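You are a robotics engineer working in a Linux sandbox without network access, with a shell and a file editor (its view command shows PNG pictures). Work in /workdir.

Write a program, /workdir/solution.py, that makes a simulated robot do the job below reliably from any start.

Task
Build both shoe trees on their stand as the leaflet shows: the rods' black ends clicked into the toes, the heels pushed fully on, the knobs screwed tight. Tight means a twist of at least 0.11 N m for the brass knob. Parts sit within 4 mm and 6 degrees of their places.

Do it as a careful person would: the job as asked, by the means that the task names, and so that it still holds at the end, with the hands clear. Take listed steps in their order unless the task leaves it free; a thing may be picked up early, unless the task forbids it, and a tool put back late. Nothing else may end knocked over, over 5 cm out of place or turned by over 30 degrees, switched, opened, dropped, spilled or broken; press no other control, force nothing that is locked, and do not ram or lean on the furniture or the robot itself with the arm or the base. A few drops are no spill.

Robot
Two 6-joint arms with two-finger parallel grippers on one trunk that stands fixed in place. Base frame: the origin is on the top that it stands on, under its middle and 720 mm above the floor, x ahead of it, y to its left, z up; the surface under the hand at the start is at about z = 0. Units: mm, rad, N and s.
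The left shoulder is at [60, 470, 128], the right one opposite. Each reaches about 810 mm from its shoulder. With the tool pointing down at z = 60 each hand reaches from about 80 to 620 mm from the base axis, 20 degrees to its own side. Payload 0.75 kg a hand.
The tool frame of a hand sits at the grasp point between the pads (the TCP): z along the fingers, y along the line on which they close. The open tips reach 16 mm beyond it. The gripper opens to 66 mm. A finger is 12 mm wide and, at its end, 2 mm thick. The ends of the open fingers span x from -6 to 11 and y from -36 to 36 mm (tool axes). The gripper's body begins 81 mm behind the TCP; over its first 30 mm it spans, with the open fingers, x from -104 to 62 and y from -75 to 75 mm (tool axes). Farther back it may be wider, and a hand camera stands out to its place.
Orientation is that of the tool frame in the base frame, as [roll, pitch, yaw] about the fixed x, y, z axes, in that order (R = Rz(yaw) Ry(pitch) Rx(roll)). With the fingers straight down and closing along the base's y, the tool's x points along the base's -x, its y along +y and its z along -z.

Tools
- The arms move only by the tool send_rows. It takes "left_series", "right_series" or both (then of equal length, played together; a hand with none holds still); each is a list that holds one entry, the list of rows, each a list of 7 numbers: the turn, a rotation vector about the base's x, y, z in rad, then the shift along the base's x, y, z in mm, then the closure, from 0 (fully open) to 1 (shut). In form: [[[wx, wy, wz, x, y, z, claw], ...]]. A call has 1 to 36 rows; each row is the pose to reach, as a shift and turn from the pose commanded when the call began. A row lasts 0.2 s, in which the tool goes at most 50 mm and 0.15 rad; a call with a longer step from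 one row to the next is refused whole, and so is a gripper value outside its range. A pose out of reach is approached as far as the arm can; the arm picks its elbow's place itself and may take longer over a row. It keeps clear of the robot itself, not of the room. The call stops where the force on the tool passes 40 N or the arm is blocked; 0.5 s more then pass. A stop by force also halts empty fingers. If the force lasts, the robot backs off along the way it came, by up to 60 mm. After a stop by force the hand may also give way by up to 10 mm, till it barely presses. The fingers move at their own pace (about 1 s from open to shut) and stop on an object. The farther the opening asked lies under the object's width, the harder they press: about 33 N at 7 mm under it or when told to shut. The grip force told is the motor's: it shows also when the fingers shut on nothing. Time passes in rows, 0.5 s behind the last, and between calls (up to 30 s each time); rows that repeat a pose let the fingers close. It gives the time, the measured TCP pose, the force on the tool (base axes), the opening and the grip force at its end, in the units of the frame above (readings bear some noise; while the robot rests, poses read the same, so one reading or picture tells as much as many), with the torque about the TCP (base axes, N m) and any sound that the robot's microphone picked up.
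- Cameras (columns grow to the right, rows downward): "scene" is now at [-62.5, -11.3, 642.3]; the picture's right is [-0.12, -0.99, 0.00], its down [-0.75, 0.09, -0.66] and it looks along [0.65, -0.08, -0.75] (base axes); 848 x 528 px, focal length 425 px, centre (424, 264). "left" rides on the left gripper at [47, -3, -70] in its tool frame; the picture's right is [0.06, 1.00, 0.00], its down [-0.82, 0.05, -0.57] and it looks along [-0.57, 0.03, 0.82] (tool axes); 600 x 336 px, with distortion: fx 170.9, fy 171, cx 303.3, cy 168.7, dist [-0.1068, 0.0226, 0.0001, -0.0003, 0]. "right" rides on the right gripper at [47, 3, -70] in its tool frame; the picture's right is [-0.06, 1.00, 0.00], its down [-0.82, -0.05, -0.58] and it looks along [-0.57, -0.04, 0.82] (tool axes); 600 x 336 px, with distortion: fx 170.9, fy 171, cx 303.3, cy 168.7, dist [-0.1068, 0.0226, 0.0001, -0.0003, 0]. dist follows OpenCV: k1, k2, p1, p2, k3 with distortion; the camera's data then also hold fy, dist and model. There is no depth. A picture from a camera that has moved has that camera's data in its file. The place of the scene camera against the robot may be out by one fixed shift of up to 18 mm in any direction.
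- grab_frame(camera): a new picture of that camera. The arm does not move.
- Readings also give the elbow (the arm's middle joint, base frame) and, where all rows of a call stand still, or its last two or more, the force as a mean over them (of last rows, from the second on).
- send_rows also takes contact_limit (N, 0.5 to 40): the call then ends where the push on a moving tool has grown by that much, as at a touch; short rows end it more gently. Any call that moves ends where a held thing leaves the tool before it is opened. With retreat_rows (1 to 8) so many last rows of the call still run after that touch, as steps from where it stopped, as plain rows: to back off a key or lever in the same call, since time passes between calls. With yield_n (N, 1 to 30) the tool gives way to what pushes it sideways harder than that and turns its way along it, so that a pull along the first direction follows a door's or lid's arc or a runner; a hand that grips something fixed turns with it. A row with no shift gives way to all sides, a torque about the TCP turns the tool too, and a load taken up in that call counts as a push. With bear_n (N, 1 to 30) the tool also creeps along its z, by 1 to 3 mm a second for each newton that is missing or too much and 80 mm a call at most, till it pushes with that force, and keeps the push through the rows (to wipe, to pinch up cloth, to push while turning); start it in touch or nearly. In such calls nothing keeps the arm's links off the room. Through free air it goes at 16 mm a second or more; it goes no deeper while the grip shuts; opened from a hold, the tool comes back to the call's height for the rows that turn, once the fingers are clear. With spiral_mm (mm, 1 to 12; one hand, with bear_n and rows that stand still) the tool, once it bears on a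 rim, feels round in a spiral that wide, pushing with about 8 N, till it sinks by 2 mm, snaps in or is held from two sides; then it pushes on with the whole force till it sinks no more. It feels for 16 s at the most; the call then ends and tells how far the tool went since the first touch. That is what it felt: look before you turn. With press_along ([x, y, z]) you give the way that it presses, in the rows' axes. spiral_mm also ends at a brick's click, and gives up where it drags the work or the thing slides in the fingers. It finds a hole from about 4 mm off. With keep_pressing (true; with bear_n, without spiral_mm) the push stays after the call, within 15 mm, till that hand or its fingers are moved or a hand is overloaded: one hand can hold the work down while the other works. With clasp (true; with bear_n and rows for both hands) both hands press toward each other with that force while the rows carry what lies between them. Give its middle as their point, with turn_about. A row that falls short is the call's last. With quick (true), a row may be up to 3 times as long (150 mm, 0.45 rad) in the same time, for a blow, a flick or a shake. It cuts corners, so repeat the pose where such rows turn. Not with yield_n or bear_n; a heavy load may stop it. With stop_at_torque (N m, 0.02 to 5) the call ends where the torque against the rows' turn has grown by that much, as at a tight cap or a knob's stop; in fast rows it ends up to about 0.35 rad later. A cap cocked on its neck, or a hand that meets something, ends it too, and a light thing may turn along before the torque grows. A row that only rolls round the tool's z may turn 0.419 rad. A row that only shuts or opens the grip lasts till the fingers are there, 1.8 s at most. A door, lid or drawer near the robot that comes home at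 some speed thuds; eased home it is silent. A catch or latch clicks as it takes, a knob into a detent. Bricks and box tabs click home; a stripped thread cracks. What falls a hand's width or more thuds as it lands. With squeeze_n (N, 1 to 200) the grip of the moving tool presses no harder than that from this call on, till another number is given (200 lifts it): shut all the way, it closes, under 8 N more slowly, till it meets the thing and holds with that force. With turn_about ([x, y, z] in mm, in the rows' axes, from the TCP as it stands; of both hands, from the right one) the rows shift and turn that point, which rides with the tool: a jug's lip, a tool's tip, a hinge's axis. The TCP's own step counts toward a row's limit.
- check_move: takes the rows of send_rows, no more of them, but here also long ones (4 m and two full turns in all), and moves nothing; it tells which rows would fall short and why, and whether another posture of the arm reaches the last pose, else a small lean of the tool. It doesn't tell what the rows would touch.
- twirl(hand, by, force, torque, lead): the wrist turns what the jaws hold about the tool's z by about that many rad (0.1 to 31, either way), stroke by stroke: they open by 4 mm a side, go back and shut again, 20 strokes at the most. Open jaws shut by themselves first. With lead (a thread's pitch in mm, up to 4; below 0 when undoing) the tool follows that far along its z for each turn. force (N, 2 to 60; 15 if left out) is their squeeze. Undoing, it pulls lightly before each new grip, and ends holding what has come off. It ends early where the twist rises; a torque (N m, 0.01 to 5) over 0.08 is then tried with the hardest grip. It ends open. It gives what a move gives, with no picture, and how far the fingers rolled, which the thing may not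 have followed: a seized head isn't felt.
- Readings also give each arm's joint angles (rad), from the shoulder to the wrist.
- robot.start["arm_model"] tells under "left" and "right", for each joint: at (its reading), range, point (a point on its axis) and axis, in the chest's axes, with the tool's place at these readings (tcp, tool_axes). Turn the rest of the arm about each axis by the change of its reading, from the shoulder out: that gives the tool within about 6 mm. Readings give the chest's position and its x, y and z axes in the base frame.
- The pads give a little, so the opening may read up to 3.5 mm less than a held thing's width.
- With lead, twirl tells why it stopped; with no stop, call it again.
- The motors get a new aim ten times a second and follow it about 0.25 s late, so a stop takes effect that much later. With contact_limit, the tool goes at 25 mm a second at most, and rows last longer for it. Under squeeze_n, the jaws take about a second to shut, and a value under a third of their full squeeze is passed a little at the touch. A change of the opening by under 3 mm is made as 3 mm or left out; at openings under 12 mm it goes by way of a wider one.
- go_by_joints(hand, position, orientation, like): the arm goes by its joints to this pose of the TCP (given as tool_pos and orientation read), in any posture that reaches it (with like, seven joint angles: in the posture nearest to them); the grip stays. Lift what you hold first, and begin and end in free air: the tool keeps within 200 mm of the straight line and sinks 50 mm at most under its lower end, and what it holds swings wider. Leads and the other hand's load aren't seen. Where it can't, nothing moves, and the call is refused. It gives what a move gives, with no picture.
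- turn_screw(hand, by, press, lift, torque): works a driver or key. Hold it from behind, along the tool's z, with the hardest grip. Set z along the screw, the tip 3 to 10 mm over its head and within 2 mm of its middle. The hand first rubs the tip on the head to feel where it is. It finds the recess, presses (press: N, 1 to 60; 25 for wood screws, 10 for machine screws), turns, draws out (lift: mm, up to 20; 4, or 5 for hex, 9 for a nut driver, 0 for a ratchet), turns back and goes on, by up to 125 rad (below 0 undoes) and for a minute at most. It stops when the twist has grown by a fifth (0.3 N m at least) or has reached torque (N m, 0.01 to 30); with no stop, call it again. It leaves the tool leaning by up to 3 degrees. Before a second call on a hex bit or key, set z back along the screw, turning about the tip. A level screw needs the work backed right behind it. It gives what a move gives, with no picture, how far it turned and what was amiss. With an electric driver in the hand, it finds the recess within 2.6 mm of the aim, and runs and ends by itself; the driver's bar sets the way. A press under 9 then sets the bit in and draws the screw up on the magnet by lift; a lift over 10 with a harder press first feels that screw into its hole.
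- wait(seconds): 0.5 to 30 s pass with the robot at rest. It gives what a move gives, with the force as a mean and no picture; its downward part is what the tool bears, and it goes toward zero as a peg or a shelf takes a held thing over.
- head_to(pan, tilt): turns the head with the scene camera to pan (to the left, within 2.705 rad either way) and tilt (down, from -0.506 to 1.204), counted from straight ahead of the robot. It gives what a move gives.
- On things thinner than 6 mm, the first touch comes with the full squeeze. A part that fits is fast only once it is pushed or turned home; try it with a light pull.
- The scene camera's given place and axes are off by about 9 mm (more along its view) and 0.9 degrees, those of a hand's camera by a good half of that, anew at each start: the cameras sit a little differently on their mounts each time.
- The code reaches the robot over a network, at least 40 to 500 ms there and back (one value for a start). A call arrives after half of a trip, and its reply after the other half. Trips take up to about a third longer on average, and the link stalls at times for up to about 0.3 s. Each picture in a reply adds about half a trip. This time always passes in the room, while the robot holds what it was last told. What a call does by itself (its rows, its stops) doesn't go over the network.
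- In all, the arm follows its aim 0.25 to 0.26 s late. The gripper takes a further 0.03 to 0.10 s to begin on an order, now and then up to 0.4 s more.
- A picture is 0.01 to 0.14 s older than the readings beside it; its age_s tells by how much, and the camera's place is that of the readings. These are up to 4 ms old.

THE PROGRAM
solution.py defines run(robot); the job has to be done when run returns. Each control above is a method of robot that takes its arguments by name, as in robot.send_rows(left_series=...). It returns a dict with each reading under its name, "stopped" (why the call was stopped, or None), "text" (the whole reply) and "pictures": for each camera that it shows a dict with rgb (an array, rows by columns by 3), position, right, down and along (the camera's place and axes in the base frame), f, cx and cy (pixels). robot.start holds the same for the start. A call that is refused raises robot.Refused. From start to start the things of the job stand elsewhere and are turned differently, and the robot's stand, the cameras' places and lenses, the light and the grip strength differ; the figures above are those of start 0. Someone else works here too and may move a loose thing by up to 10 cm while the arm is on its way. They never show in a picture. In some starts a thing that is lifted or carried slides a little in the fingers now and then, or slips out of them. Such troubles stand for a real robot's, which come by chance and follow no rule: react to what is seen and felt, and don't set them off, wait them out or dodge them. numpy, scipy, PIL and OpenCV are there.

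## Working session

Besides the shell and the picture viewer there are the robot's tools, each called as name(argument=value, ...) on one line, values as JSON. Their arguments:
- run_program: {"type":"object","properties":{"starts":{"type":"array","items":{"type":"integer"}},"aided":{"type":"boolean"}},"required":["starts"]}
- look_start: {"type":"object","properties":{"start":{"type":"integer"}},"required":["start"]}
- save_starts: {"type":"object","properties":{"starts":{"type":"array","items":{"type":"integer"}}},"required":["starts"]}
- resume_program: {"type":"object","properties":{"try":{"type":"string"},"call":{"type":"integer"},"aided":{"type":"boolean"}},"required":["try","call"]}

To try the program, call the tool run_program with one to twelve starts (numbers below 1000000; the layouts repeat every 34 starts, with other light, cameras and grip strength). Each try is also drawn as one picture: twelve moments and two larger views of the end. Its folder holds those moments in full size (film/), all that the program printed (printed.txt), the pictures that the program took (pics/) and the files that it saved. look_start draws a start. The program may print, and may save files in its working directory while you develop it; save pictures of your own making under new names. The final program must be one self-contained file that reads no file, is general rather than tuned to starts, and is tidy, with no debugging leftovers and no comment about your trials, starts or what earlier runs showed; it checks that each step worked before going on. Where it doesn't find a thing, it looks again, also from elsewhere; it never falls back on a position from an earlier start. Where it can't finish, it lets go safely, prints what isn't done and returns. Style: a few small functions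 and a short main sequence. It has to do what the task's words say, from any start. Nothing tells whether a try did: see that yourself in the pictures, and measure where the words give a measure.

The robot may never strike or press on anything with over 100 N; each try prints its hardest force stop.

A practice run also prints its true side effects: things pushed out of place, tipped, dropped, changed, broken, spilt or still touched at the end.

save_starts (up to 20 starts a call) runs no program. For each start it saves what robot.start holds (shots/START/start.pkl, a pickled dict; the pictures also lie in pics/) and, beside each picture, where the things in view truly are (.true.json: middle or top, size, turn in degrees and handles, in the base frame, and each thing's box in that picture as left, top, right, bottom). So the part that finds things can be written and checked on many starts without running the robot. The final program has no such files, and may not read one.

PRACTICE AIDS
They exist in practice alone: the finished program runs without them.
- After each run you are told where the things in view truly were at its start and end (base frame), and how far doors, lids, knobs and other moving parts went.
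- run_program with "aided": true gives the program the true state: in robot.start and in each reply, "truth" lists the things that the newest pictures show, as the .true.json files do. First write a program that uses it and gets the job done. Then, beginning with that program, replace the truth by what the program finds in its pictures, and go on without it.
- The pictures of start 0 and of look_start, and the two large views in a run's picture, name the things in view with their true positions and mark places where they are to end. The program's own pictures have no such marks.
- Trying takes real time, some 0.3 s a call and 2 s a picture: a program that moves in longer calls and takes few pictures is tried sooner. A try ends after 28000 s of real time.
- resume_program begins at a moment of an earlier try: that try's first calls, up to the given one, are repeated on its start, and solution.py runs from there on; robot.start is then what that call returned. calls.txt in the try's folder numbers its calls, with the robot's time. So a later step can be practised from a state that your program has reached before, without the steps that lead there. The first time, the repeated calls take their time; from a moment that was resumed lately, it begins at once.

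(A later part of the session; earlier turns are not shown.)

View /workdir/runs/003_start11/pics/000_scene.png

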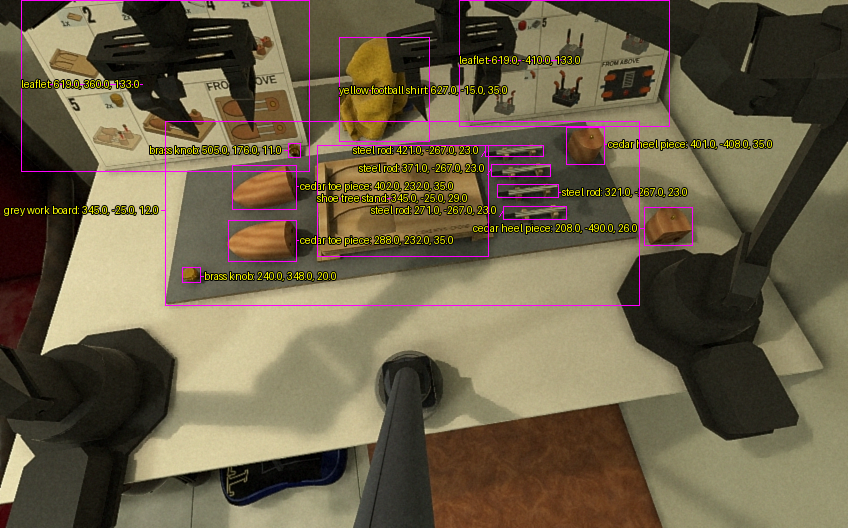

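```bash
cd /workdir; mkdir -p dev; cat > dev/base0.py <<'E'
import numpy as np, cv2, pickle, time
from scipy.spatial.transform import Rotation as Rot
np.set_printoptions(precision=1, suppress=True, linewidth=150)
DOWN = np.diag([-1., 1., -1.])
def rz(d): return Rot.from_euler('z', d, degrees=True).as_matrix()
def ry(d): return Rot.from_euler('y', d, degrees=True).as_matrix()
def rx(d): return Rot.from_euler('x', d, degrees=True).as_matrix()
LOG = []
class Arm:
    def __init__(s, robot, name):
        s.robot, s.name = robot, name
        s.read(robot.start); s.cp, s.cR = s.p.copy(), s.R.copy(); s.claw = 0.
    def read(s, r):
        s.r = r
        s.p = np.array(r[s.name + '_tool_pos'], float)
        s.R = Rot.from_euler('xyz', r[s.name + '_orientation']).as_matrix()
        s.F = np.array(r[s.name + '_force']); s.gap = r[s.name + '_finger_gap']
    def go(s, p=None, R=None, claw=None, step=30., hold=1, **kw):
        p = s.cp if p is None else np.array(p, float); R = s.cR if R is None else R
        if claw is not None: s.claw = claw
        d = p - s.cp; w = Rot.from_matrix(R @ s.cR.T).as_rotvec()
        n = int(max(1, np.ceil(np.linalg.norm(d) / step), np.ceil(np.linalg.norm(w) / .14)))
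        rows = [[*(w * min(k / n, 1)), *(d * min(k / n, 1)), s.claw] for k in range(1, n + hold + 1)]
        r = s.robot.send_rows(**{s.name + '_series': [np.array(rows).tolist()]}, **kw)
        s.cp, s.cR = p, R; s.read(r)
        print(s.name, 'cmd', p, 'at', s.p, 'rot err', np.degrees(Rot.from_matrix(s.R @ R.T).as_rotvec()), 'F', s.F, 'gap', s.gap, r['stopped'], list(r.get('pictures', {})))
        return r
def snap(robot, cam, tag):
    r = robot.grab_frame(camera=cam)
    cv2.imwrite(f'{tag}.png', r['pictures'][cam]['rgb'][..., ::-1])
    LOG.append((tag, r)); pickle.dump(LOG, open('log.pkl', 'wb'))
    return r
E
cat dev/base0.py > solution.py; cat >> solution.py <<'E'
def run(robot):
    print([m for m in dir(robot) if not m.startswith('_')])
    L, R = Arm(robot, 'left'), Arm(robot, 'right')
    r = L.go([330, 400, 250]); print(r['text']); print({k: v for k, v in r.items() if k not in ('pictures', 'text')})
    R.go([330, -400, 250])
    r = snap(robot, 'scene', 'a_scene'); print(r['text'], r.keys())
    L.go([420, 360, 170], ry(-45) @ DOWN); snap(robot, 'left', 'b_leaf')
    L.go([500, 460, 170], ry(-45) @ DOWN); snap(robot, 'left', 'c_leaf')
    L.go([500, 260, 170], ry(-45) @ DOWN); snap(robot, 'left', 'd_leaf')
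    L.go([500, 260, 90], ry(-35) @ DOWN); snap(robot, 'left', 'e_leaf')
    L.go([500, 460, 90], ry(-35) @ DOWN); snap(robot, 'left', 'f_leaf')
    L.go([330, 300, 150], DOWN)
    L.go([290, 230, 100], DOWN); snap(robot, 'left', 'g_toe')
    L.go([390, 374, 60], DOWN); snap(robot, 'left', 'h_knob')
    L.go([330, 400, 250])
    R.go([300, -267, 70], DOWN); snap(robot, 'right', 'i_rods')
    R.go([300, -267, 70], rz(90) @ DOWN); snap(robot, 'right', 'j_rods')
    R.go([300, -267, 150], rz(90) @ DOWN)
    R.go([345, -25, 150], rz(90) @ DOWN); snap(robot, 'right', 'k_stand')
    R.go([290, 20, 80], rz(90) @ DOWN); snap(robot, 'right', 'l_stand')
    R.go([290, 130, 90], rz(90) @ DOWN); snap(robot, 'right', 'm_toe')
    R.go([300, -267, 150], rz(90) @ DOWN)
    R.go([309, -487, 100], DOWN); snap(robot, 'right', 'n_heel')
E
```

```text
(no output)
```

run_program(starts=[0], aided=true)

```text
start 0: the program ran to its end; ended at 54 s after 33 calls; force stops 0; side effects: none; picture: runs/004_start0/film.png
truly, at the start (base frame, mm): cedar toe piece middle [288.0, 232.0, 35.0], turned -5.0 degrees; cedar heel piece middle [220.0, -473.0, 30.0], turned -24.0 degrees; cedar toe piece middle [402.0, 232.0, 35.0], turned 5.0 degrees; cedar heel piece middle [309.0, -487.0, 26.0], turned -30.0 degrees; steel rod middle [271.0, -267.0, 23.0], turned 0.0 degrees; steel rod middle [321.0, -267.0, 23.0], turned 0.0 degrees; brass knob middle [389.0, 374.0, 20.0], turned -64.0 degrees; steel rod middle [371.0, -267.0, 23.0], turned 0.0 degrees; steel rod middle [421.0, -267.0, 23.0], turned 0.0 degrees; brass knob middle [482.0, 326.0, 20.0], turned -60.0 degrees; shoe tree stand middle [345.0, -25.0, 29.0], turned -90.0 degrees; grey work board middle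 [345.0, -25.0, 12.0], turned -90.0 degrees; leaflet middle [619.0, 360.0, 133.0], turned -90.0 degrees; yellow football shirt middle [627.0, -15.0, 35.0], its own corners (two of the hem, then the upper outer ends) [[546.0, -11.0, 2.0], [622.0, 8.0, 1.0], [643.0, -113.0, 1.0], [566.0, 58.0, 3.0]], the middle of its top edge [719.0, -68.0, 2.0], 17% lying open
truly, at the end (base frame, mm): cedar toe piece middle [288.0, 232.0, 35.0], turned -5.0 degrees; cedar heel piece middle [220.0, -473.0, 30.0], turned -24.0 degrees; cedar toe piece middle [402.0, 232.0, 35.0], turned 5.0 degrees; cedar heel piece middle [309.0, -487.0, 26.0], turned -30.0 degrees; steel rod middle [271.0, -267.0, 23.0], turned 0.0 degrees; steel rod middle [321.0, -267.0, 23.0], turned 0.0 degrees; brass knob middle [389.0, 374.0, 20.0], turned -64.0 degrees; steel rod middle [371.0, -267.0, 23.0], turned 0.0 degrees; steel rod middle [421.0, -267.0, 23.0], turned 0.0 degrees; brass knob middle [482.0, 326.0, 20.0], turned -60.0 degrees; leaflet middle [619.0, 360.0, 133.0], turned -90.0 degrees; leaflet middle [619.0, -410.0, 133.0], turned -90.0 degrees
0, 265.0], 'yaw': -90.0, 'tilt': 0, 'foot_top_z': [0.0, 265.0]}, {'name': 'yellow football shirt', 'centre': [627.0, -15.0, 35.0], 'corners': [[729.0, -79.0, 8.0], [665.0, 70.0, 10.0], [518.0, 53.0, 4.0], [599.0, -115.0, 6.0]], 'top_z': 127.0, 'own_corners': [[546.0, -11.0, 2.0], [622.0, 8.0, 1.0], [643.0, -113.0, 1.0], [566.0, 58.0, 3.0]], 'lies_open': 0.17, 'neck': [719.0, -68.0, 2.0]}]}
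right cmd [ 330. -400.  250.] at [ 331.7 -399.1  250.8] rot err [ 0.7  0.8 -0. ] F [11.6  4.4  6.5] gap 66.1 None []
taken dict_keys(['stopped', 'text', 'taken', 'truth', 'pictures'])
left cmd [420. 360. 170.] at [418.6 361.7 177.9] rot err [-0.7 -0.4 -0.3] F [ 1.2 -0.4  8. ] gap 66.1 None []
left cmd [500. 460. 170.] at [492.8 460.7 168.8] rot err [-0.6  0.7 -0.8] F [-14.1  -1.5  -2.9] gap 66.1 None []
left cmd [500. 260. 170.] at [493.9 266.1 168.4] rot err [-0.3  0.4 -0.6] F [-11.7  10.3  -3.5] gap 66.1 None []
left cmd [500. 260.  90.] at [493.8 263.   91.2] rot err [-0.2  0.1 -0.2] F [-11.2   5.    0.7] gap 66.1 None []
left cmd [500. 460.  90.] at [496.8 460.5  84.1] rot err [-0.7  1.4 -0.4] F [14.9 -1.5 -1.8] gap 66.1 None []
left cmd [330. 300. 150.] at [324.7 303.8 146.4] rot err [ 0.2  0.7 -0. ] F [-3.8  2.7 -8.5] gap 66.1 None []
left cmd [290. 230. 100.] at [289.  232.8 107. ] rot err [-0.7 -0.5  0.1] F [ 0.6 -0.1  6.2] gap 66.1 None []
left cmd [390. 374.  60.] at [383.6 376.1  60.6] rot err [-0.4  0.4  0.1] F [-13.5   3.6   0.7] gap 66.1 None []
left cmd [330. 400. 250.] at [327.1 400.2 245.2] rot err [-0.2  1.3  0.2] F [ -0.7  -1.3 -10.3] gap 66.1 None []
right cmd [ 300. -267.   70.] at [ 299.1 -271.7   78.8] rot err [ 0.9 -0.6  0.2] F [ 1.7 -0.2  6.5] gap 66.1 None []
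right cmd [ 300. -267.   70.] at [ 296.7 -270.5   76.7] rot err [ 0.2  1.4 -0.4] F [-7.6 -7.8 -0.9] gap 66.1 None []
right cmd [ 300. -267.  150.] at [ 296.6 -269.2  145.3] rot err [-0.9  2.7  0.1] F [ 0.2  1.5 -9.7] gap 66.1 None []
right cmd [345. -25. 150.] at [346.9 -28.8 152.8] rot err [-0.2  1.6 -0. ] F [-14.  -23.5  -7.9] gap 66.1 None []
right cmd [290.  20.  80.] at [290.1  16.9  86.3] rot err [ 0.1  1.4 -0.1] F [1.6 3.8 6.1] gap 66.1 None []
right cmd [290. 130.  90.] at [292.6  63.8  87.2] rot err [ 0.1  1.4 -0.1] F [ -6.2 -16.4  -1.4] gap 66.1 None []
right cmd [ 300. -267.  150.] at [ 299.6 -331.2  146.4] rot err [ 0.1  2.4 -0.2] F [11.7  8.1  0.3] gap 66.1 None []
right cmd [ 309. -487.  100.] at [ 304.  -550.7   99.7] rot err [1.4 0.2 0.6] F [-9.4  5.2  0.3] gap 66.1 None []
```

```bash
cd /workdir/runs/004_start0; ls . pics; head -c 2500 printed.txt; cat calls.txt | head; python3 - <<'E'
import cv2,numpy as np,glob
fs=[glob.glob(f'**/{n}.png',recursive=True)[0] for n in ['b_leaf','c_leaf','d_leaf','e_leaf','f_leaf']]
ims=[cv2.resize(cv2.imread(f)[::-1,::-1],None,fx=1.5,fy=1.5,interpolation=cv2.INTER_CUBIC) for f in fs]
cv2.imwrite('/workdir/v/a.png',np.vstack([np.hstack(ims[1:3]),np.hstack([ims[4],ims[3]])]))
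im=cv2.imread(glob.glob('**/a_scene.png',recursive=True)[0])
cv2.imwrite('/workdir/v/b.png',cv2.resize(im,None,fx=2,fy=2,interpolation=cv2.INTER_CUBIC))
E
```

```text
.:
a_scene.png
b_leaf.png
c_leaf.png
calls.txt
d_leaf.png
e_leaf.png
f_leaf.png
film
film.png
g_toe.png
h_knob.png
i_rods.png
j_rods.png
k_stand.png
l_stand.png
log.pkl
m_toe.png
n_heel.png
pics
printed.txt
solution.py

pics:
000_left.json
000_left.png
000_right.json
000_right.png
000_scene.json
000_scene.png
004_scene.json
004_scene.png
006_left.json
006_left.png
008_left.json
008_left.png
011_left.json
011_left.png
013_left.json
013_left.png
016_left.json
016_left.png
020_left.json
020_left.png
022_left.json
022_left.png
026_right.json
026_right.png
029_right.json
029_right.png
032_right.json
032_right.png
035_right.json
035_right.png
037_right.json
037_right.png
041_right.json
041_right.png
['Refused', 'start']
left cmd [330. 400. 250.] at [332.2 399.1 251.7] rot err [-0.5  0.7  0.1] F [12.8 -4.   9.4] gap 66.1 None []
time: 2.5
left_tool_pos: [332.2, 399.1, 251.7]
left_orientation: [3.14, -0.019, -3.141]
left_force: [12.8, -4.0, 9.4]
left_torque: [0.06, 0.47, 0.04]
left_finger_gap: 66.1
left_grip_force: 0.0
left_joint angles: [0.253, -0.243, 0.0, 1.754, 0.003, 1.651, 0.253]
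left_elbow: [46.0, 474.0, 433.9]
right_tool_pos: [280.8, -73.0, 255.9]
right_orientation: [-3.131, -0.007, -3.14]
right_force: [-4.4, -7.7, -5.4]
right_torque: [0.32, -0.16, 0.02]
right_finger_gap: 66.1
right_grip_force: 0.1
right_joint angles: [1.063, 0.375, 0.0, 0.96, 0.0, 1.82, 1.061]
right_elbow: [140.1, -326.0, 385.0]
left joints allow a turn about the tool's z of: [3.316, -2.793]
chest position: [-0.0, 0.1, 128.1]
chest axes: [[1.0, 0.0, 0.0], [0.0, 1.0, 0.0], [0.0, 0.0, 1.0]]
head pan, tilt: [-0.117, 0.855]
{'stopped': None, 'time': 2.5, 'left_tool_pos': [332.2, 399.1, 251.7], 'left_orientation': [3.14, -0.019, -3.141], 'left_force': [12.8, -4.0, 9.4], 'left_torque': [0.06, 0.47, 0.04], 'left_finger_gap': 66.1, 'left_grip_force': 0.0, 'left_joint angles': [0.253, -0.243, 0.0, 1.754, 0.003, 1.651, 0.253], 'left_elbow': [46.0, 474.0, 433.9], 'right_tool_pos': [280.8, -73.0, 255.9], 'right_orientation': [-3.131, -0.007, -3.14], 'right_force': [-4.4, -7.7, -5.4], 'right_torque': [0.32, -0.16, 0.02], 'right_finger_gap': 66.1, 'right_grip_force': 0.1, 'right_joint angles': [1.063, 0.375, 0.0, 0.96, 0.0, 1.82, 1.061], 'right_elbow': [140.1, -326.0, 385.0], "left joints allow a turn about the tool's z of": [3.316, -2.793], 'chest position': [-0.0, 0.1, 128.1], 'chest axes': [[1.0, 0.0, 0.0], [0.0, 1.0, 0.0], [0.0, 0.0, 1.0]], 'head pan, tilt': [-0.117, 0.855], 'truth': [{'name': 'cedar toe piece', 'centre': [288.0, 232.0, 35.0], 'size': [66.0, 52.0, 115.0], 'yaw': -5.0, 'tilt': 90, 'foot_top_z': [9.0, 61.0]}, {'name': 'cedar heel piece', 'centre': [220.0, -473.0, 30.0], 'size': [52.0, 52.0, 52.0], 'yaw': -24.0, 'tilt': 10, 'foot_top_z': [-2.0, 62.0]}, {'name': 'cedar toe piece', 'centre': [402.0, 232.0, 35.0], 'size': [66.0, 52.0, 115.0], 'yaw': 5.0, 'tilt': 90, 'foot_top_z':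 [9.0, 61.0]}, {'name': 'cedar heel piece', 'centre': [309.0, -487.0, 26.0], 'size': [52.0, 52.0, 52.0], 'yaw': -30.0, 'tilt': 0, 'foot_top_z': [0.0, 52.0]}, {'name': 'steel rod', 'centre': [271.0, -267.0, 23.0], 'size': [10.0, 10.0, 116.0], 'yaw': 0.0, 'tilt': 90, 'foot_top_z': [17.0, 29.0]}, {'name':1 2.5 s send_rows
2 5.9 s send_rows
3 6.4 s grab_frame
4 8.8 s send_rows
5 9.2 s grab_frame
6 11.3 s send_rows
7 11.7 s grab_frame
8 14.2 s send_rows
9 14.5 s grab_frame
10 16.3 s send_rows
```

View /workdir/v/a.png

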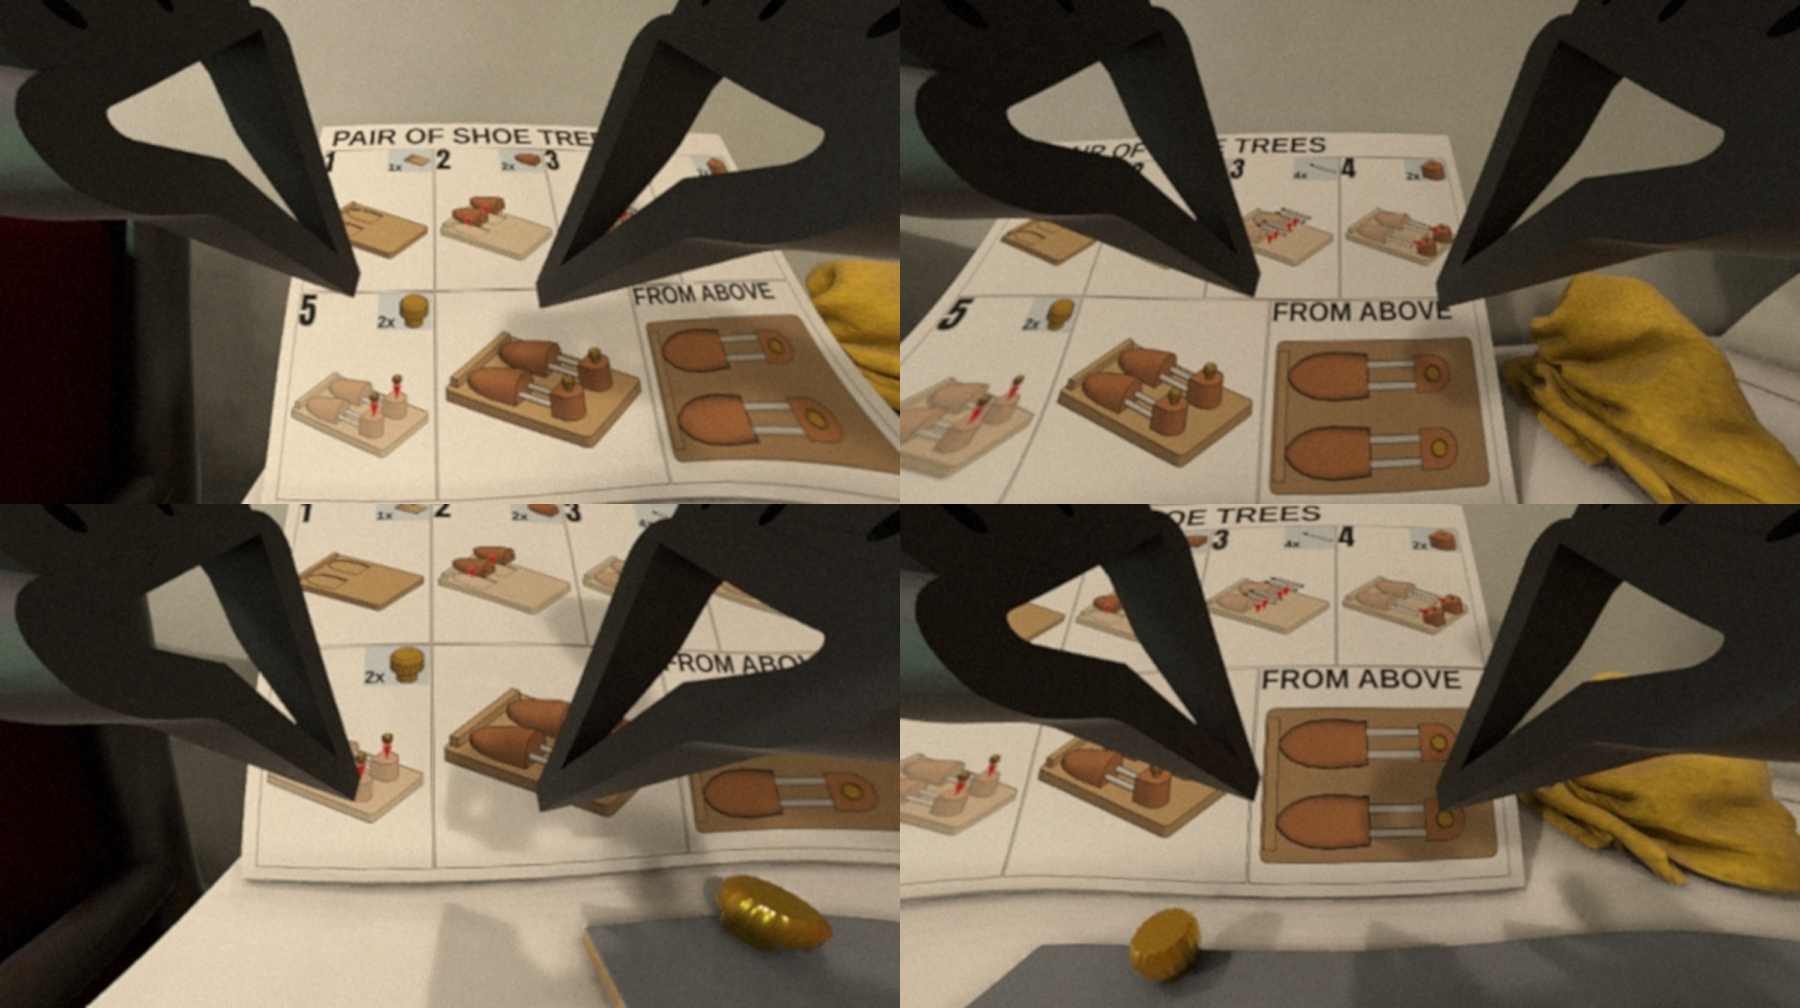

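View /workdir/v/b.png

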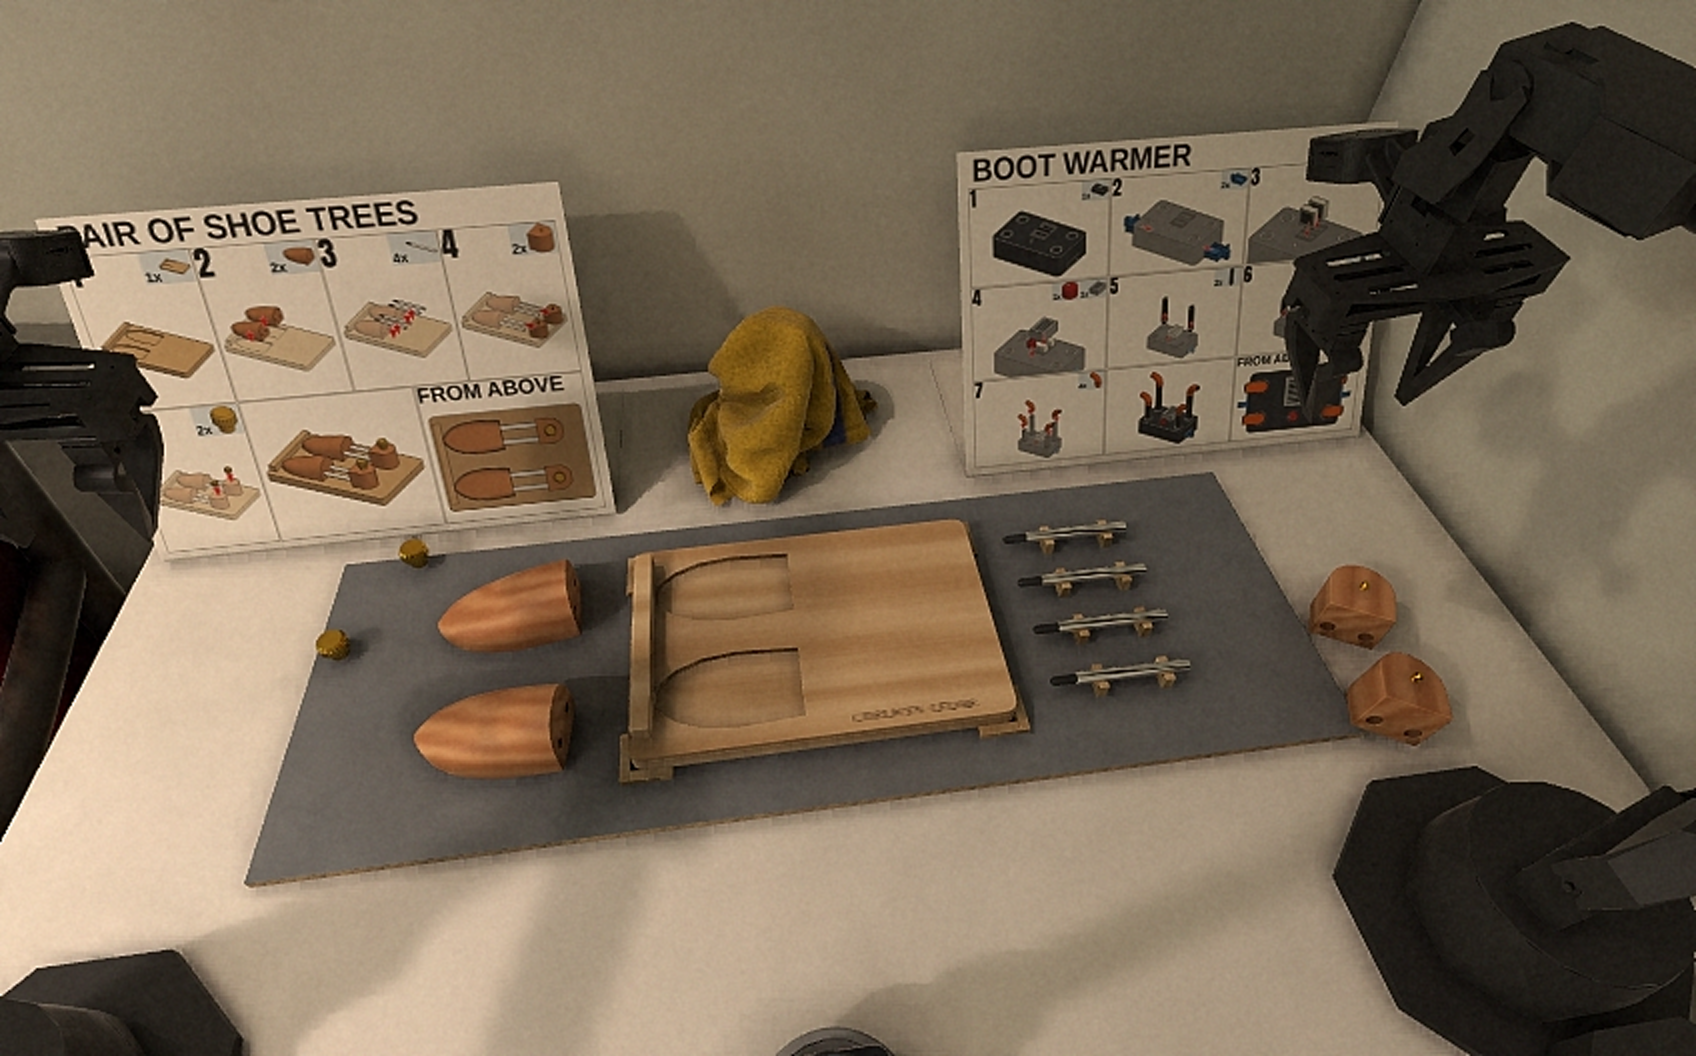

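```bash
cd /workdir/runs/004_start0; python3 - <<'E'
import cv2,numpy as np,glob
fs=['g_toe','h_knob','i_rods','j_rods','k_stand','l_stand','m_toe','n_heel']
ims=[cv2.resize(cv2.imread(f+'.png')[::-1,::-1],None,fx=1.4,fy=1.4,interpolation=cv2.INTER_CUBIC) for f in fs]
cv2.imwrite('/workdir/v/a.png',np.vstack([np.hstack(ims[k:k+2]) for k in (0,2,4,6)]))
E
```

```text
(no output)
```

View /workdir/v/a.png

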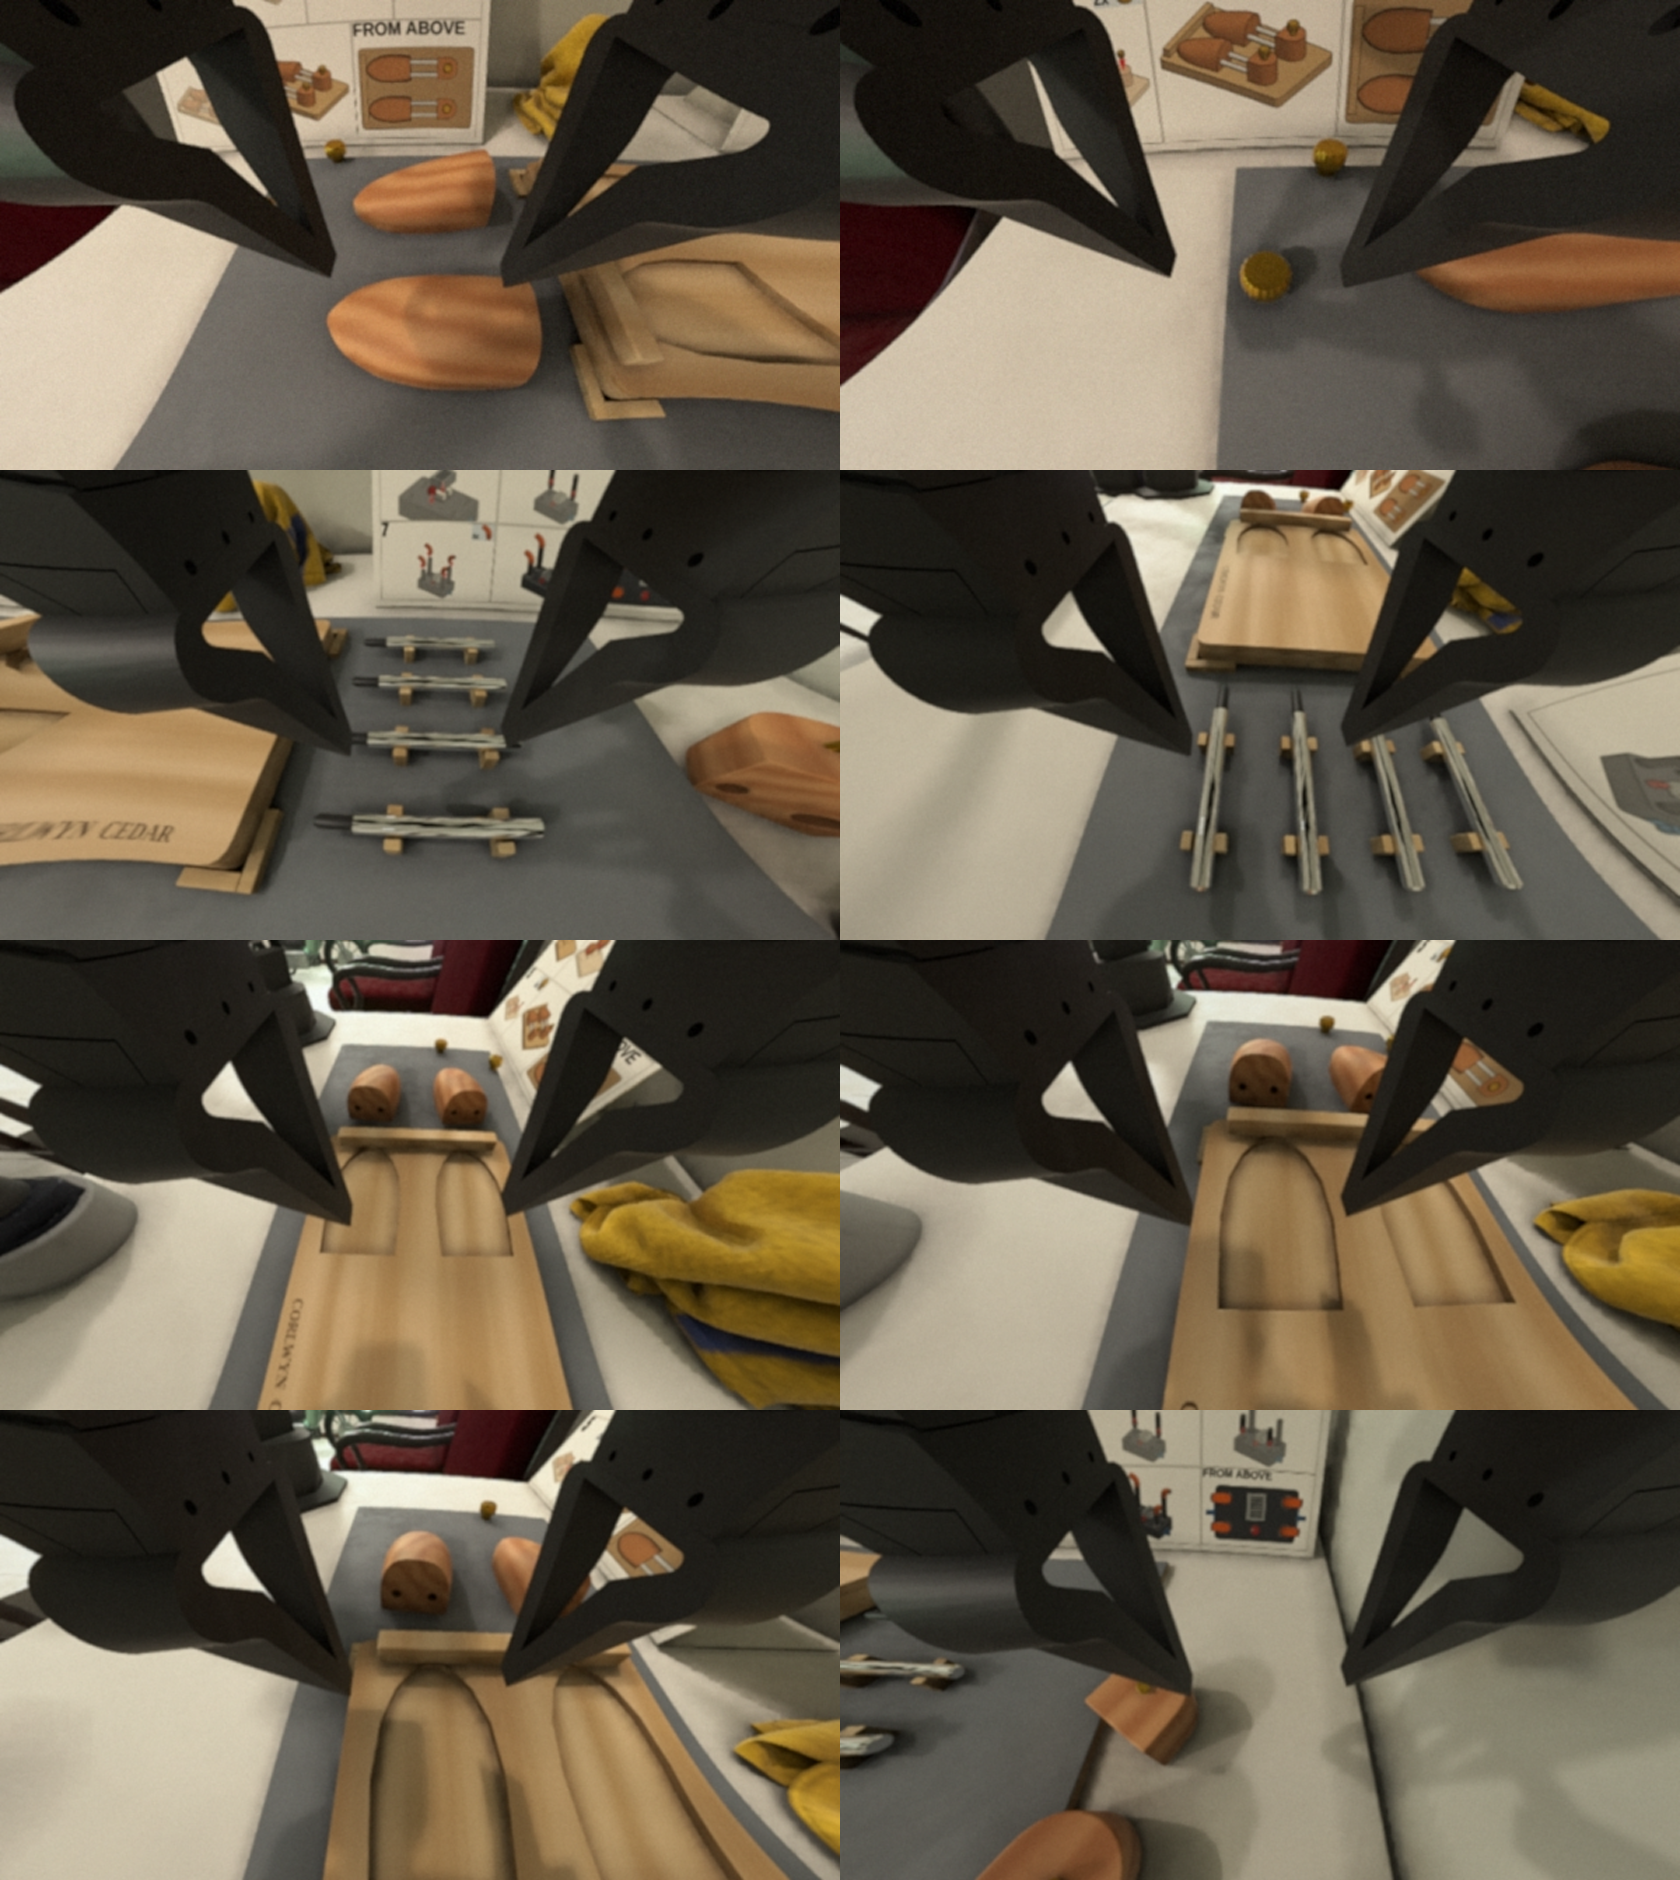

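```bash
cd /workdir
cat dev/base0.py > solution.py; cat >> solution.py <<'E'
def run(robot):
    L, R = Arm(robot, 'left'), Arm(robot, 'right')
    rng = np.random.default_rng(0)
    rec = []
    L.go([330, 400, 250])
    R.go([300, -150, 150], rz(90) @ DOWN)
    def mv(tag, *a, **k):
        r = R.go(*a, **k); rec.append((tag, R.cp.copy(), R.cR.copy(), {k: v for k, v in r.items() if k != 'truth'}))
    c = np.array([320., -100, 130]); R0 = rz(90) @ DOWN
    for ax in range(3):
        mv('c', c, R0)
        for v in [4, 8, 12, 16, 20, 18, 16, 14, 12, 10, 8, 6, 4, 2, 0, -2, -4, -3, -2, -1]:
            p = c.copy(); p[ax] += v; mv(f'ax{ax}', p, hold=0)
    for k in range(3):
        r = robot.wait(seconds=3); R.read(r); print('wait', R.p, R.F)
    for k in range(50):
        mv('rand', c + rng.uniform(-1, 1, 3) * [80, 60, 30], Rot.from_rotvec(rng.normal(0, .1, 3)).as_matrix() @ R0, hold=int(rng.integers(0, 3)))
    for k in range(30):
        mv('wide', np.array([300, -330, 170]) + rng.uniform(-1, 1, 3) * [100, 120, 40], Rot.from_rotvec(rng.normal(0, .1, 3)).as_matrix() @ rz(rng.uniform(-40, 90)) @ DOWN, hold=2)
    pickle.dump((robot.start['arm_model'], rec), open('rec.pkl', 'wb'))
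E
```

```text
(no output)
```

run_program(starts=[0,1])

```text
start 0: the program ran to its end; ended at 245 s after 148 calls; force stops 0; side effects: none; picture: runs/005_start0/film.png
truly, at the start (base frame, mm): cedar toe piece middle [288.0, 232.0, 35.0], turned -5.0 degrees; cedar heel piece middle [220.0, -473.0, 30.0], turned -24.0 degrees; cedar toe piece middle [402.0, 232.0, 35.0], turned 5.0 degrees; cedar heel piece middle [309.0, -487.0, 26.0], turned -30.0 degrees; steel rod middle [271.0, -267.0, 23.0], turned 0.0 degrees; steel rod middle [321.0, -267.0, 23.0], turned 0.0 degrees; brass knob middle [389.0, 374.0, 20.0], turned -64.0 degrees; steel rod middle [371.0, -267.0, 23.0], turned 0.0 degrees; steel rod middle [421.0, -267.0, 23.0], turned 0.0 degrees; brass knob middle [482.0, 326.0, 20.0], turned -60.0 degrees; shoe tree stand middle [345.0, -25.0, 29.0], turned -90.0 degrees; grey work board middle [345.0, -25.0, 12.0], turned -90.0 degrees; leaflet middle [619.0, 360.0, 133.0], turned -90.0 degrees; yellow football shirt middle [627.0, -15.0, 35.0], its own corners (two of the hem, then the upper outer ends) [[546.0, -11.0, 2.0], [622.0, 8.0, 1.0], [643.0, -113.0, 1.0], [566.0, 58.0, 3.0]], the middle of its top edge [719.0, -68.0, 2.0], 17% lying open
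truly, at the end (base frame, mm): cedar toe piece middle [288.0, 232.0, 35.0], turned -5.0 degrees; cedar heel piece middle [220.0, -473.0, 30.0], turned -24.0 degrees; cedar toe piece middle [402.0, 232.0, 35.0], turned 5.0 degrees; cedar heel piece middle [309.0, -487.0, 26.0], turned -30.0 degrees; steel rod middle [271.0, -267.0, 23.0], turned 0.0 degrees; steel rod middle [321.0, -267.0, 23.0], turned 0.0 degrees; brass knob middle [389.0, 374.0, 20.0], turned -64.0 degrees; steel rod middle [371.0, -267.0, 23.0], turned 0.0 degrees; steel rod middle [421.0, -267.0, 23.0], turned 0.0 degrees; brass knob middle [482.0, 326.0, 20.0], turned -60.0 degrees; leaflet middle [619.0, 360.0, 133.0], turned -90.0 degrees; shoe tree stand middle [345.0, -25.0, 29.0], turned -90.0 degrees; grey work board middle [345.0, -25.0, 12.0], turned -90.0 degrees; leaflet middle [619.0, -410.0, 133.0], turned -90.0 degrees
 -230.9  195.8] at [ 337.5 -235.9  198.7] rot err [0.9 0.2 0.2] F [-9.1 -9.5 -6. ] gap 66.1 None []
right cmd [ 279.4 -401.5  205. ] at [ 280.7 -400.3  210.8] rot err [ 0.3  2.1 -0.1] F [11.1  4.7  2. ] gap 66.1 None []
right cmd [ 252.9 -250.6  143.8] at [ 252.1 -255.3  152.8] rot err [0.2 1.6 0.1] F [-2.7 -5.7  1.3] gap 66.1 None []
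right cmd [ 314.9 -214.   197. ] at [ 312.2 -216.3  201.3] rot err [ 0.7 -0.2  0.4] F [-10.3  -9.3  -6.7] gap 66.1 None []
right cmd [ 305.7 -395.6  192.2] at [ 305.6 -397.2  197.2] rot err [ 0.8  1.7 -0.1] F [12.6  4.6  3.3] gap 66.1 None []
right cmd [ 352.1 -423.6  180. ] at [ 348.7 -425.5  185.1] rot err [ 1.3  0.7 -0.1] F [-12.4  -0.4  -6. ] gap 66.1 None []
right cmd [ 346.6 -325.2  167. ] at [ 342.3 -329.8  171.5] rot err [ 0.7  1.1 -0.2] F [-10.5  -6.6  -3.1] gap 66.1 None []
right cmd [ 239.1 -216.8  183.7] at [ 238.8 -218.   183.1] rot err [-0.1  0.7 -0.1] F [ 0.3 -0.6 -3.3] gap 66.1 None []
right cmd [ 251.7 -412.5  186.9] at [ 252.1 -412.5  188.1] rot err [ 1.1  1.2 -0.3] F [11.4  4.4  2.8] gap 66.1 None []
right cmd [ 312.7 -225.2  161. ] at [ 310.1 -229.6  163.4] rot err [ 0.1 -0.5 -0.2] F [-8.4 -9.4 -2.7] gap 66.1 None []
right cmd [ 239.6 -297.3  193.1] at [ 241.  -296.9  196.9] rot err [ 0.6  0.8 -0.3] F [9.6 7.9 2.1] gap 66.1 None []
right cmd [ 363.1 -397.9  136. ] at [ 359.6 -399.8  143.1] rot err [ 1.1  1.2 -0.2] F [-11.4  -2.   -4.3] gap 66.1 None []
right cmd [ 364.2 -354.4  153.5] at [ 363.6 -356.8  154. ] rot err [0.7 1.5 0.2] F [12.6  4.2  2.8] gap 66.1 None []
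right cmd [ 271.1 -297.   184.1] at [ 269.5 -300.4  184. ] rot err [-0.6  0.5  0.1] F [ 2.   1.  -8.6] gap 66.1 None []
right cmd [ 309.1 -303.   178.9] at [ 304.9 -307.4  183.9] rot err [ 0.8  0.1 -0.2] F [-9.4 -5.  -3.4] gap 66.1 None []
right cmd [ 368.6 -430.5  200. ] at [ 365.8 -429.5  205.5] rot err [1.6 0.4 0.1] F [-12.   -1.8  -6.7] gap 66.1 None []
right cmd [ 236.5 -216.8  201.8] at [ 233.9 -222.5  204.2] rot err [0.3 1.5 0. ] F [-5.4 -9.4 -4.5] gap 66.1 None []
right cmd [ 330.5 -390.3  204.7] at [ 328.6 -390.3  210. ] rot err [ 0.6 -0.4  0.1] F [-8.9  0.3 -4.9] gap 66.1 None []
right cmd [ 259.2 -312.1  141.4] at [ 259.3 -314.1  143.4] rot err [ 0.6  1.4 -0.7] F [11.   6.8  1.8] gap 66.1 None []
right cmd [ 264.8 -277.9  168.8] at [ 261.9 -281.6  175.2] rot err [ 0.6 -0.5  0.3] F [-6.9 -9.2 -5.9] gap 66.1 None []
right cmd [ 286.5 -327.1  145.6] at [ 284.7 -327.3  155.4] rot err [ 1.3 -0.7 -0.2] F [-0.5  0.9  4.4] gap 66.1 None []

start 1: the program ran to its end; ended at 213 s after 148 calls; force stops 0; side effects: none; picture: runs/005_start1/film.png
truly, at the start (base frame, mm): cedar toe piece middle [288.0, 232.0, 35.0], turned -5.0 degrees; cedar heel piece middle [177.0, -384.0, 31.0], turned -105.0 degrees; cedar toe piece middle [402.0, 232.0, 35.0], turned 5.0 degrees; cedar heel piece middle [268.0, -422.0, 35.0], turned -90.0 degrees; steel rod middle [271.0, -267.0, 23.0], turned 0.0 degrees; steel rod middle [321.0, -267.0, 23.0], turned 0.0 degrees; brass knob middle [260.0, 334.0, 20.0], turned -172.0 degrees; steel rod middle [371.0, -267.0, 23.0], turned 0.0 degrees; steel rod middle [421.0, -267.0, 23.0], turned 0.0 degrees; brass knob middle [440.0, 338.0, 20.0], turned -80.0 degrees; leaflet middle [619.0, -410.0, 133.0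], turned -90.0 degrees; shoe tree stand middle [345.0, -25.0, 29.0], turned -90.0 degrees; grey work board middle [345.0, -25.0, 12.0], turned -90.0 degrees; leaflet middle [609.0, 354.0, 133.0], turned -88.0 degrees
truly, at the end (base frame, mm): cedar toe piece middle [288.0, 232.0, 35.0], turned -5.0 degrees; cedar heel piece middle [177.0, -384.0, 31.0], turned -105.0 degrees; cedar toe piece middle [402.0, 232.0, 35.0], turned 5.0 degrees; cedar heel piece middle [268.0, -422.0, 35.0], turned -90.0 degrees; steel rod middle [271.0, -267.0, 23.0], turned 0.0 degrees; steel rod middle [321.0, -267.0, 23.0], turned 0.0 degrees; brass knob middle [260.0, 334.0, 20.0], turned -172.0 degrees; steel rod middle [371.0, -267.0, 23.0], turned 0.0 degrees; steel rod middle [421.0, -267.0, 23.0], turned 0.0 degrees; brass knob middle [440.0, 338.0, 20.0], turned -80.0 degrees; leaflet middle [609.0, 354.0, 133.0], turned -88.0 degrees; shoe tree stand middle [345.0, -25.0, 29.0], turned -90.0 degrees; grey work board middle [345.0, -25.0, 12.0], turned -90.0 degrees; leaflet middle [619.0, -410.0, 133.0], turned -90.0 degrees
 -230.9  195.8] at [ 336.8 -233.2  196.9] rot err [-0.2 -0.7  0.2] F [-7.9 -9.8 -5.7] gap 65.9 None []
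right cmd [ 279.4 -401.5  205. ] at [ 280.1 -400.6  205.6] rot err [ 0.7  1.  -0.1] F [8.9 4.  0.5] gap 65.9 None []
right cmd [ 252.9 -250.6  143.8] at [ 251.3 -251.2  148. ] rot err [0.9 0.5 0.3] F [ 0.3 -1.7  6.5] gap 65.9 None []
right cmd [ 314.9 -214.   197. ] at [ 311.9 -215.6  197.7] rot err [-0.2 -0.6  0.2] F [-8.5 -8.4 -6.3] gap 65.9 None []
right cmd [ 305.7 -395.6  192.2] at [ 305.6 -394.9  192. ] rot err [ 0.2  0.7 -0.2] F [9.7 3.9 4.9] gap 65.9 None []
right cmd [ 352.1 -423.6  180. ] at [ 349.2 -422.9  181. ] rot err [ 0.9 -0.3  0.3] F [-11.4  -0.9  -5.3] gap 65.9 None []
right cmd [ 346.6 -325.2  167. ] at [ 342.7 -328.7  169.1] rot err [-0.   0.4 -0.2] F [-10.   -6.3  -1.8] gap 65.9 None []
right cmd [ 239.1 -216.8  183.7] at [ 238.8 -219.1  180.5] rot err [-1.1  0.  -0.1] F [-0.3 -2.2 -5.6] gap 65.9 None []
right cmd [ 251.7 -412.5  186.9] at [ 252.2 -412.   188.4] rot err [ 0.3  0.  -0.3] F [10.7  3.7  2. ] gap 65.9 None []
right cmd [ 312.7 -225.2  161. ] at [ 309.8 -227.4  162. ] rot err [-0.9 -0.3 -0. ] F [-7.4 -9.7 -3.7] gap 65.9 None []
right cmd [ 239.6 -297.3  193.1] at [ 239.8 -296.   193. ] rot err [-0.  -0.1 -0.3] F [8.9 7.5 1.5] gap 65.9 None []
right cmd [ 363.1 -397.9  136. ] at [ 359.2 -396.7  137.6] rot err [ 0.7  0.3 -0.2] F [-10.5  -2.3  -4.2] gap 65.9 None []
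right cmd [ 364.2 -354.4  153.5] at [ 362.8 -355.6  150.5] rot err [-0.1  0.6 -0.1] F [11.4  5.2  3.1] gap 65.9 None []
right cmd [ 271.1 -297.   184.1] at [ 269.8 -298.8  179.8] rot err [-1.6  0.1  0.1] F [ 2.9  0.9 -8.5] gap 65.9 None []
right cmd [ 309.1 -303.   178.9] at [ 304.5 -304.7  180. ] rot err [-0.5 -0.2 -0. ] F [-7.3 -4.7 -2.2] gap 65.9 None []
right cmd [ 368.6 -430.5  200. ] at [ 364.6 -429.7  201.3] rot err [ 0.6 -0.6  0. ] F [-10.4   0.   -6.1] gap 65.9 None []
right cmd [ 236.5 -216.8  201.8] at [ 233.4 -220.9  202.4] rot err [ 0.3  0.4 -0.2] F [-5.  -8.9 -4.2] gap 65.9 None []
right cmd [ 330.5 -390.3  204.7] at [ 327.4 -391.3  206.3] rot err [-0.6 -0.6  0.1] F [-9.9 -0.2 -7.7] gap 65.9 None []
right cmd [ 259.2 -312.1  141.4] at [ 257.9 -312.9  141.4] rot err [-0.1  0.6 -0.5] F [8.9 6.9 2.7] gap 65.9 None []
right cmd [ 264.8 -277.9  168.8] at [ 262.5 -280.1  170.3] rot err [-0.4 -0.5  0.1] F [-4.6 -9.5 -5.1] gap 65.9 None []
right cmd [ 286.5 -327.1  145.6] at [ 285.8 -326.8  150.3] rot err [ 0.5 -1.1 -0.1] F [-1.7  0.5  2.5] gap 65.9 None []
```

```bash
ls /workdir/runs
```

```text
003_start11
004_start0
005_start0
005_start1
```

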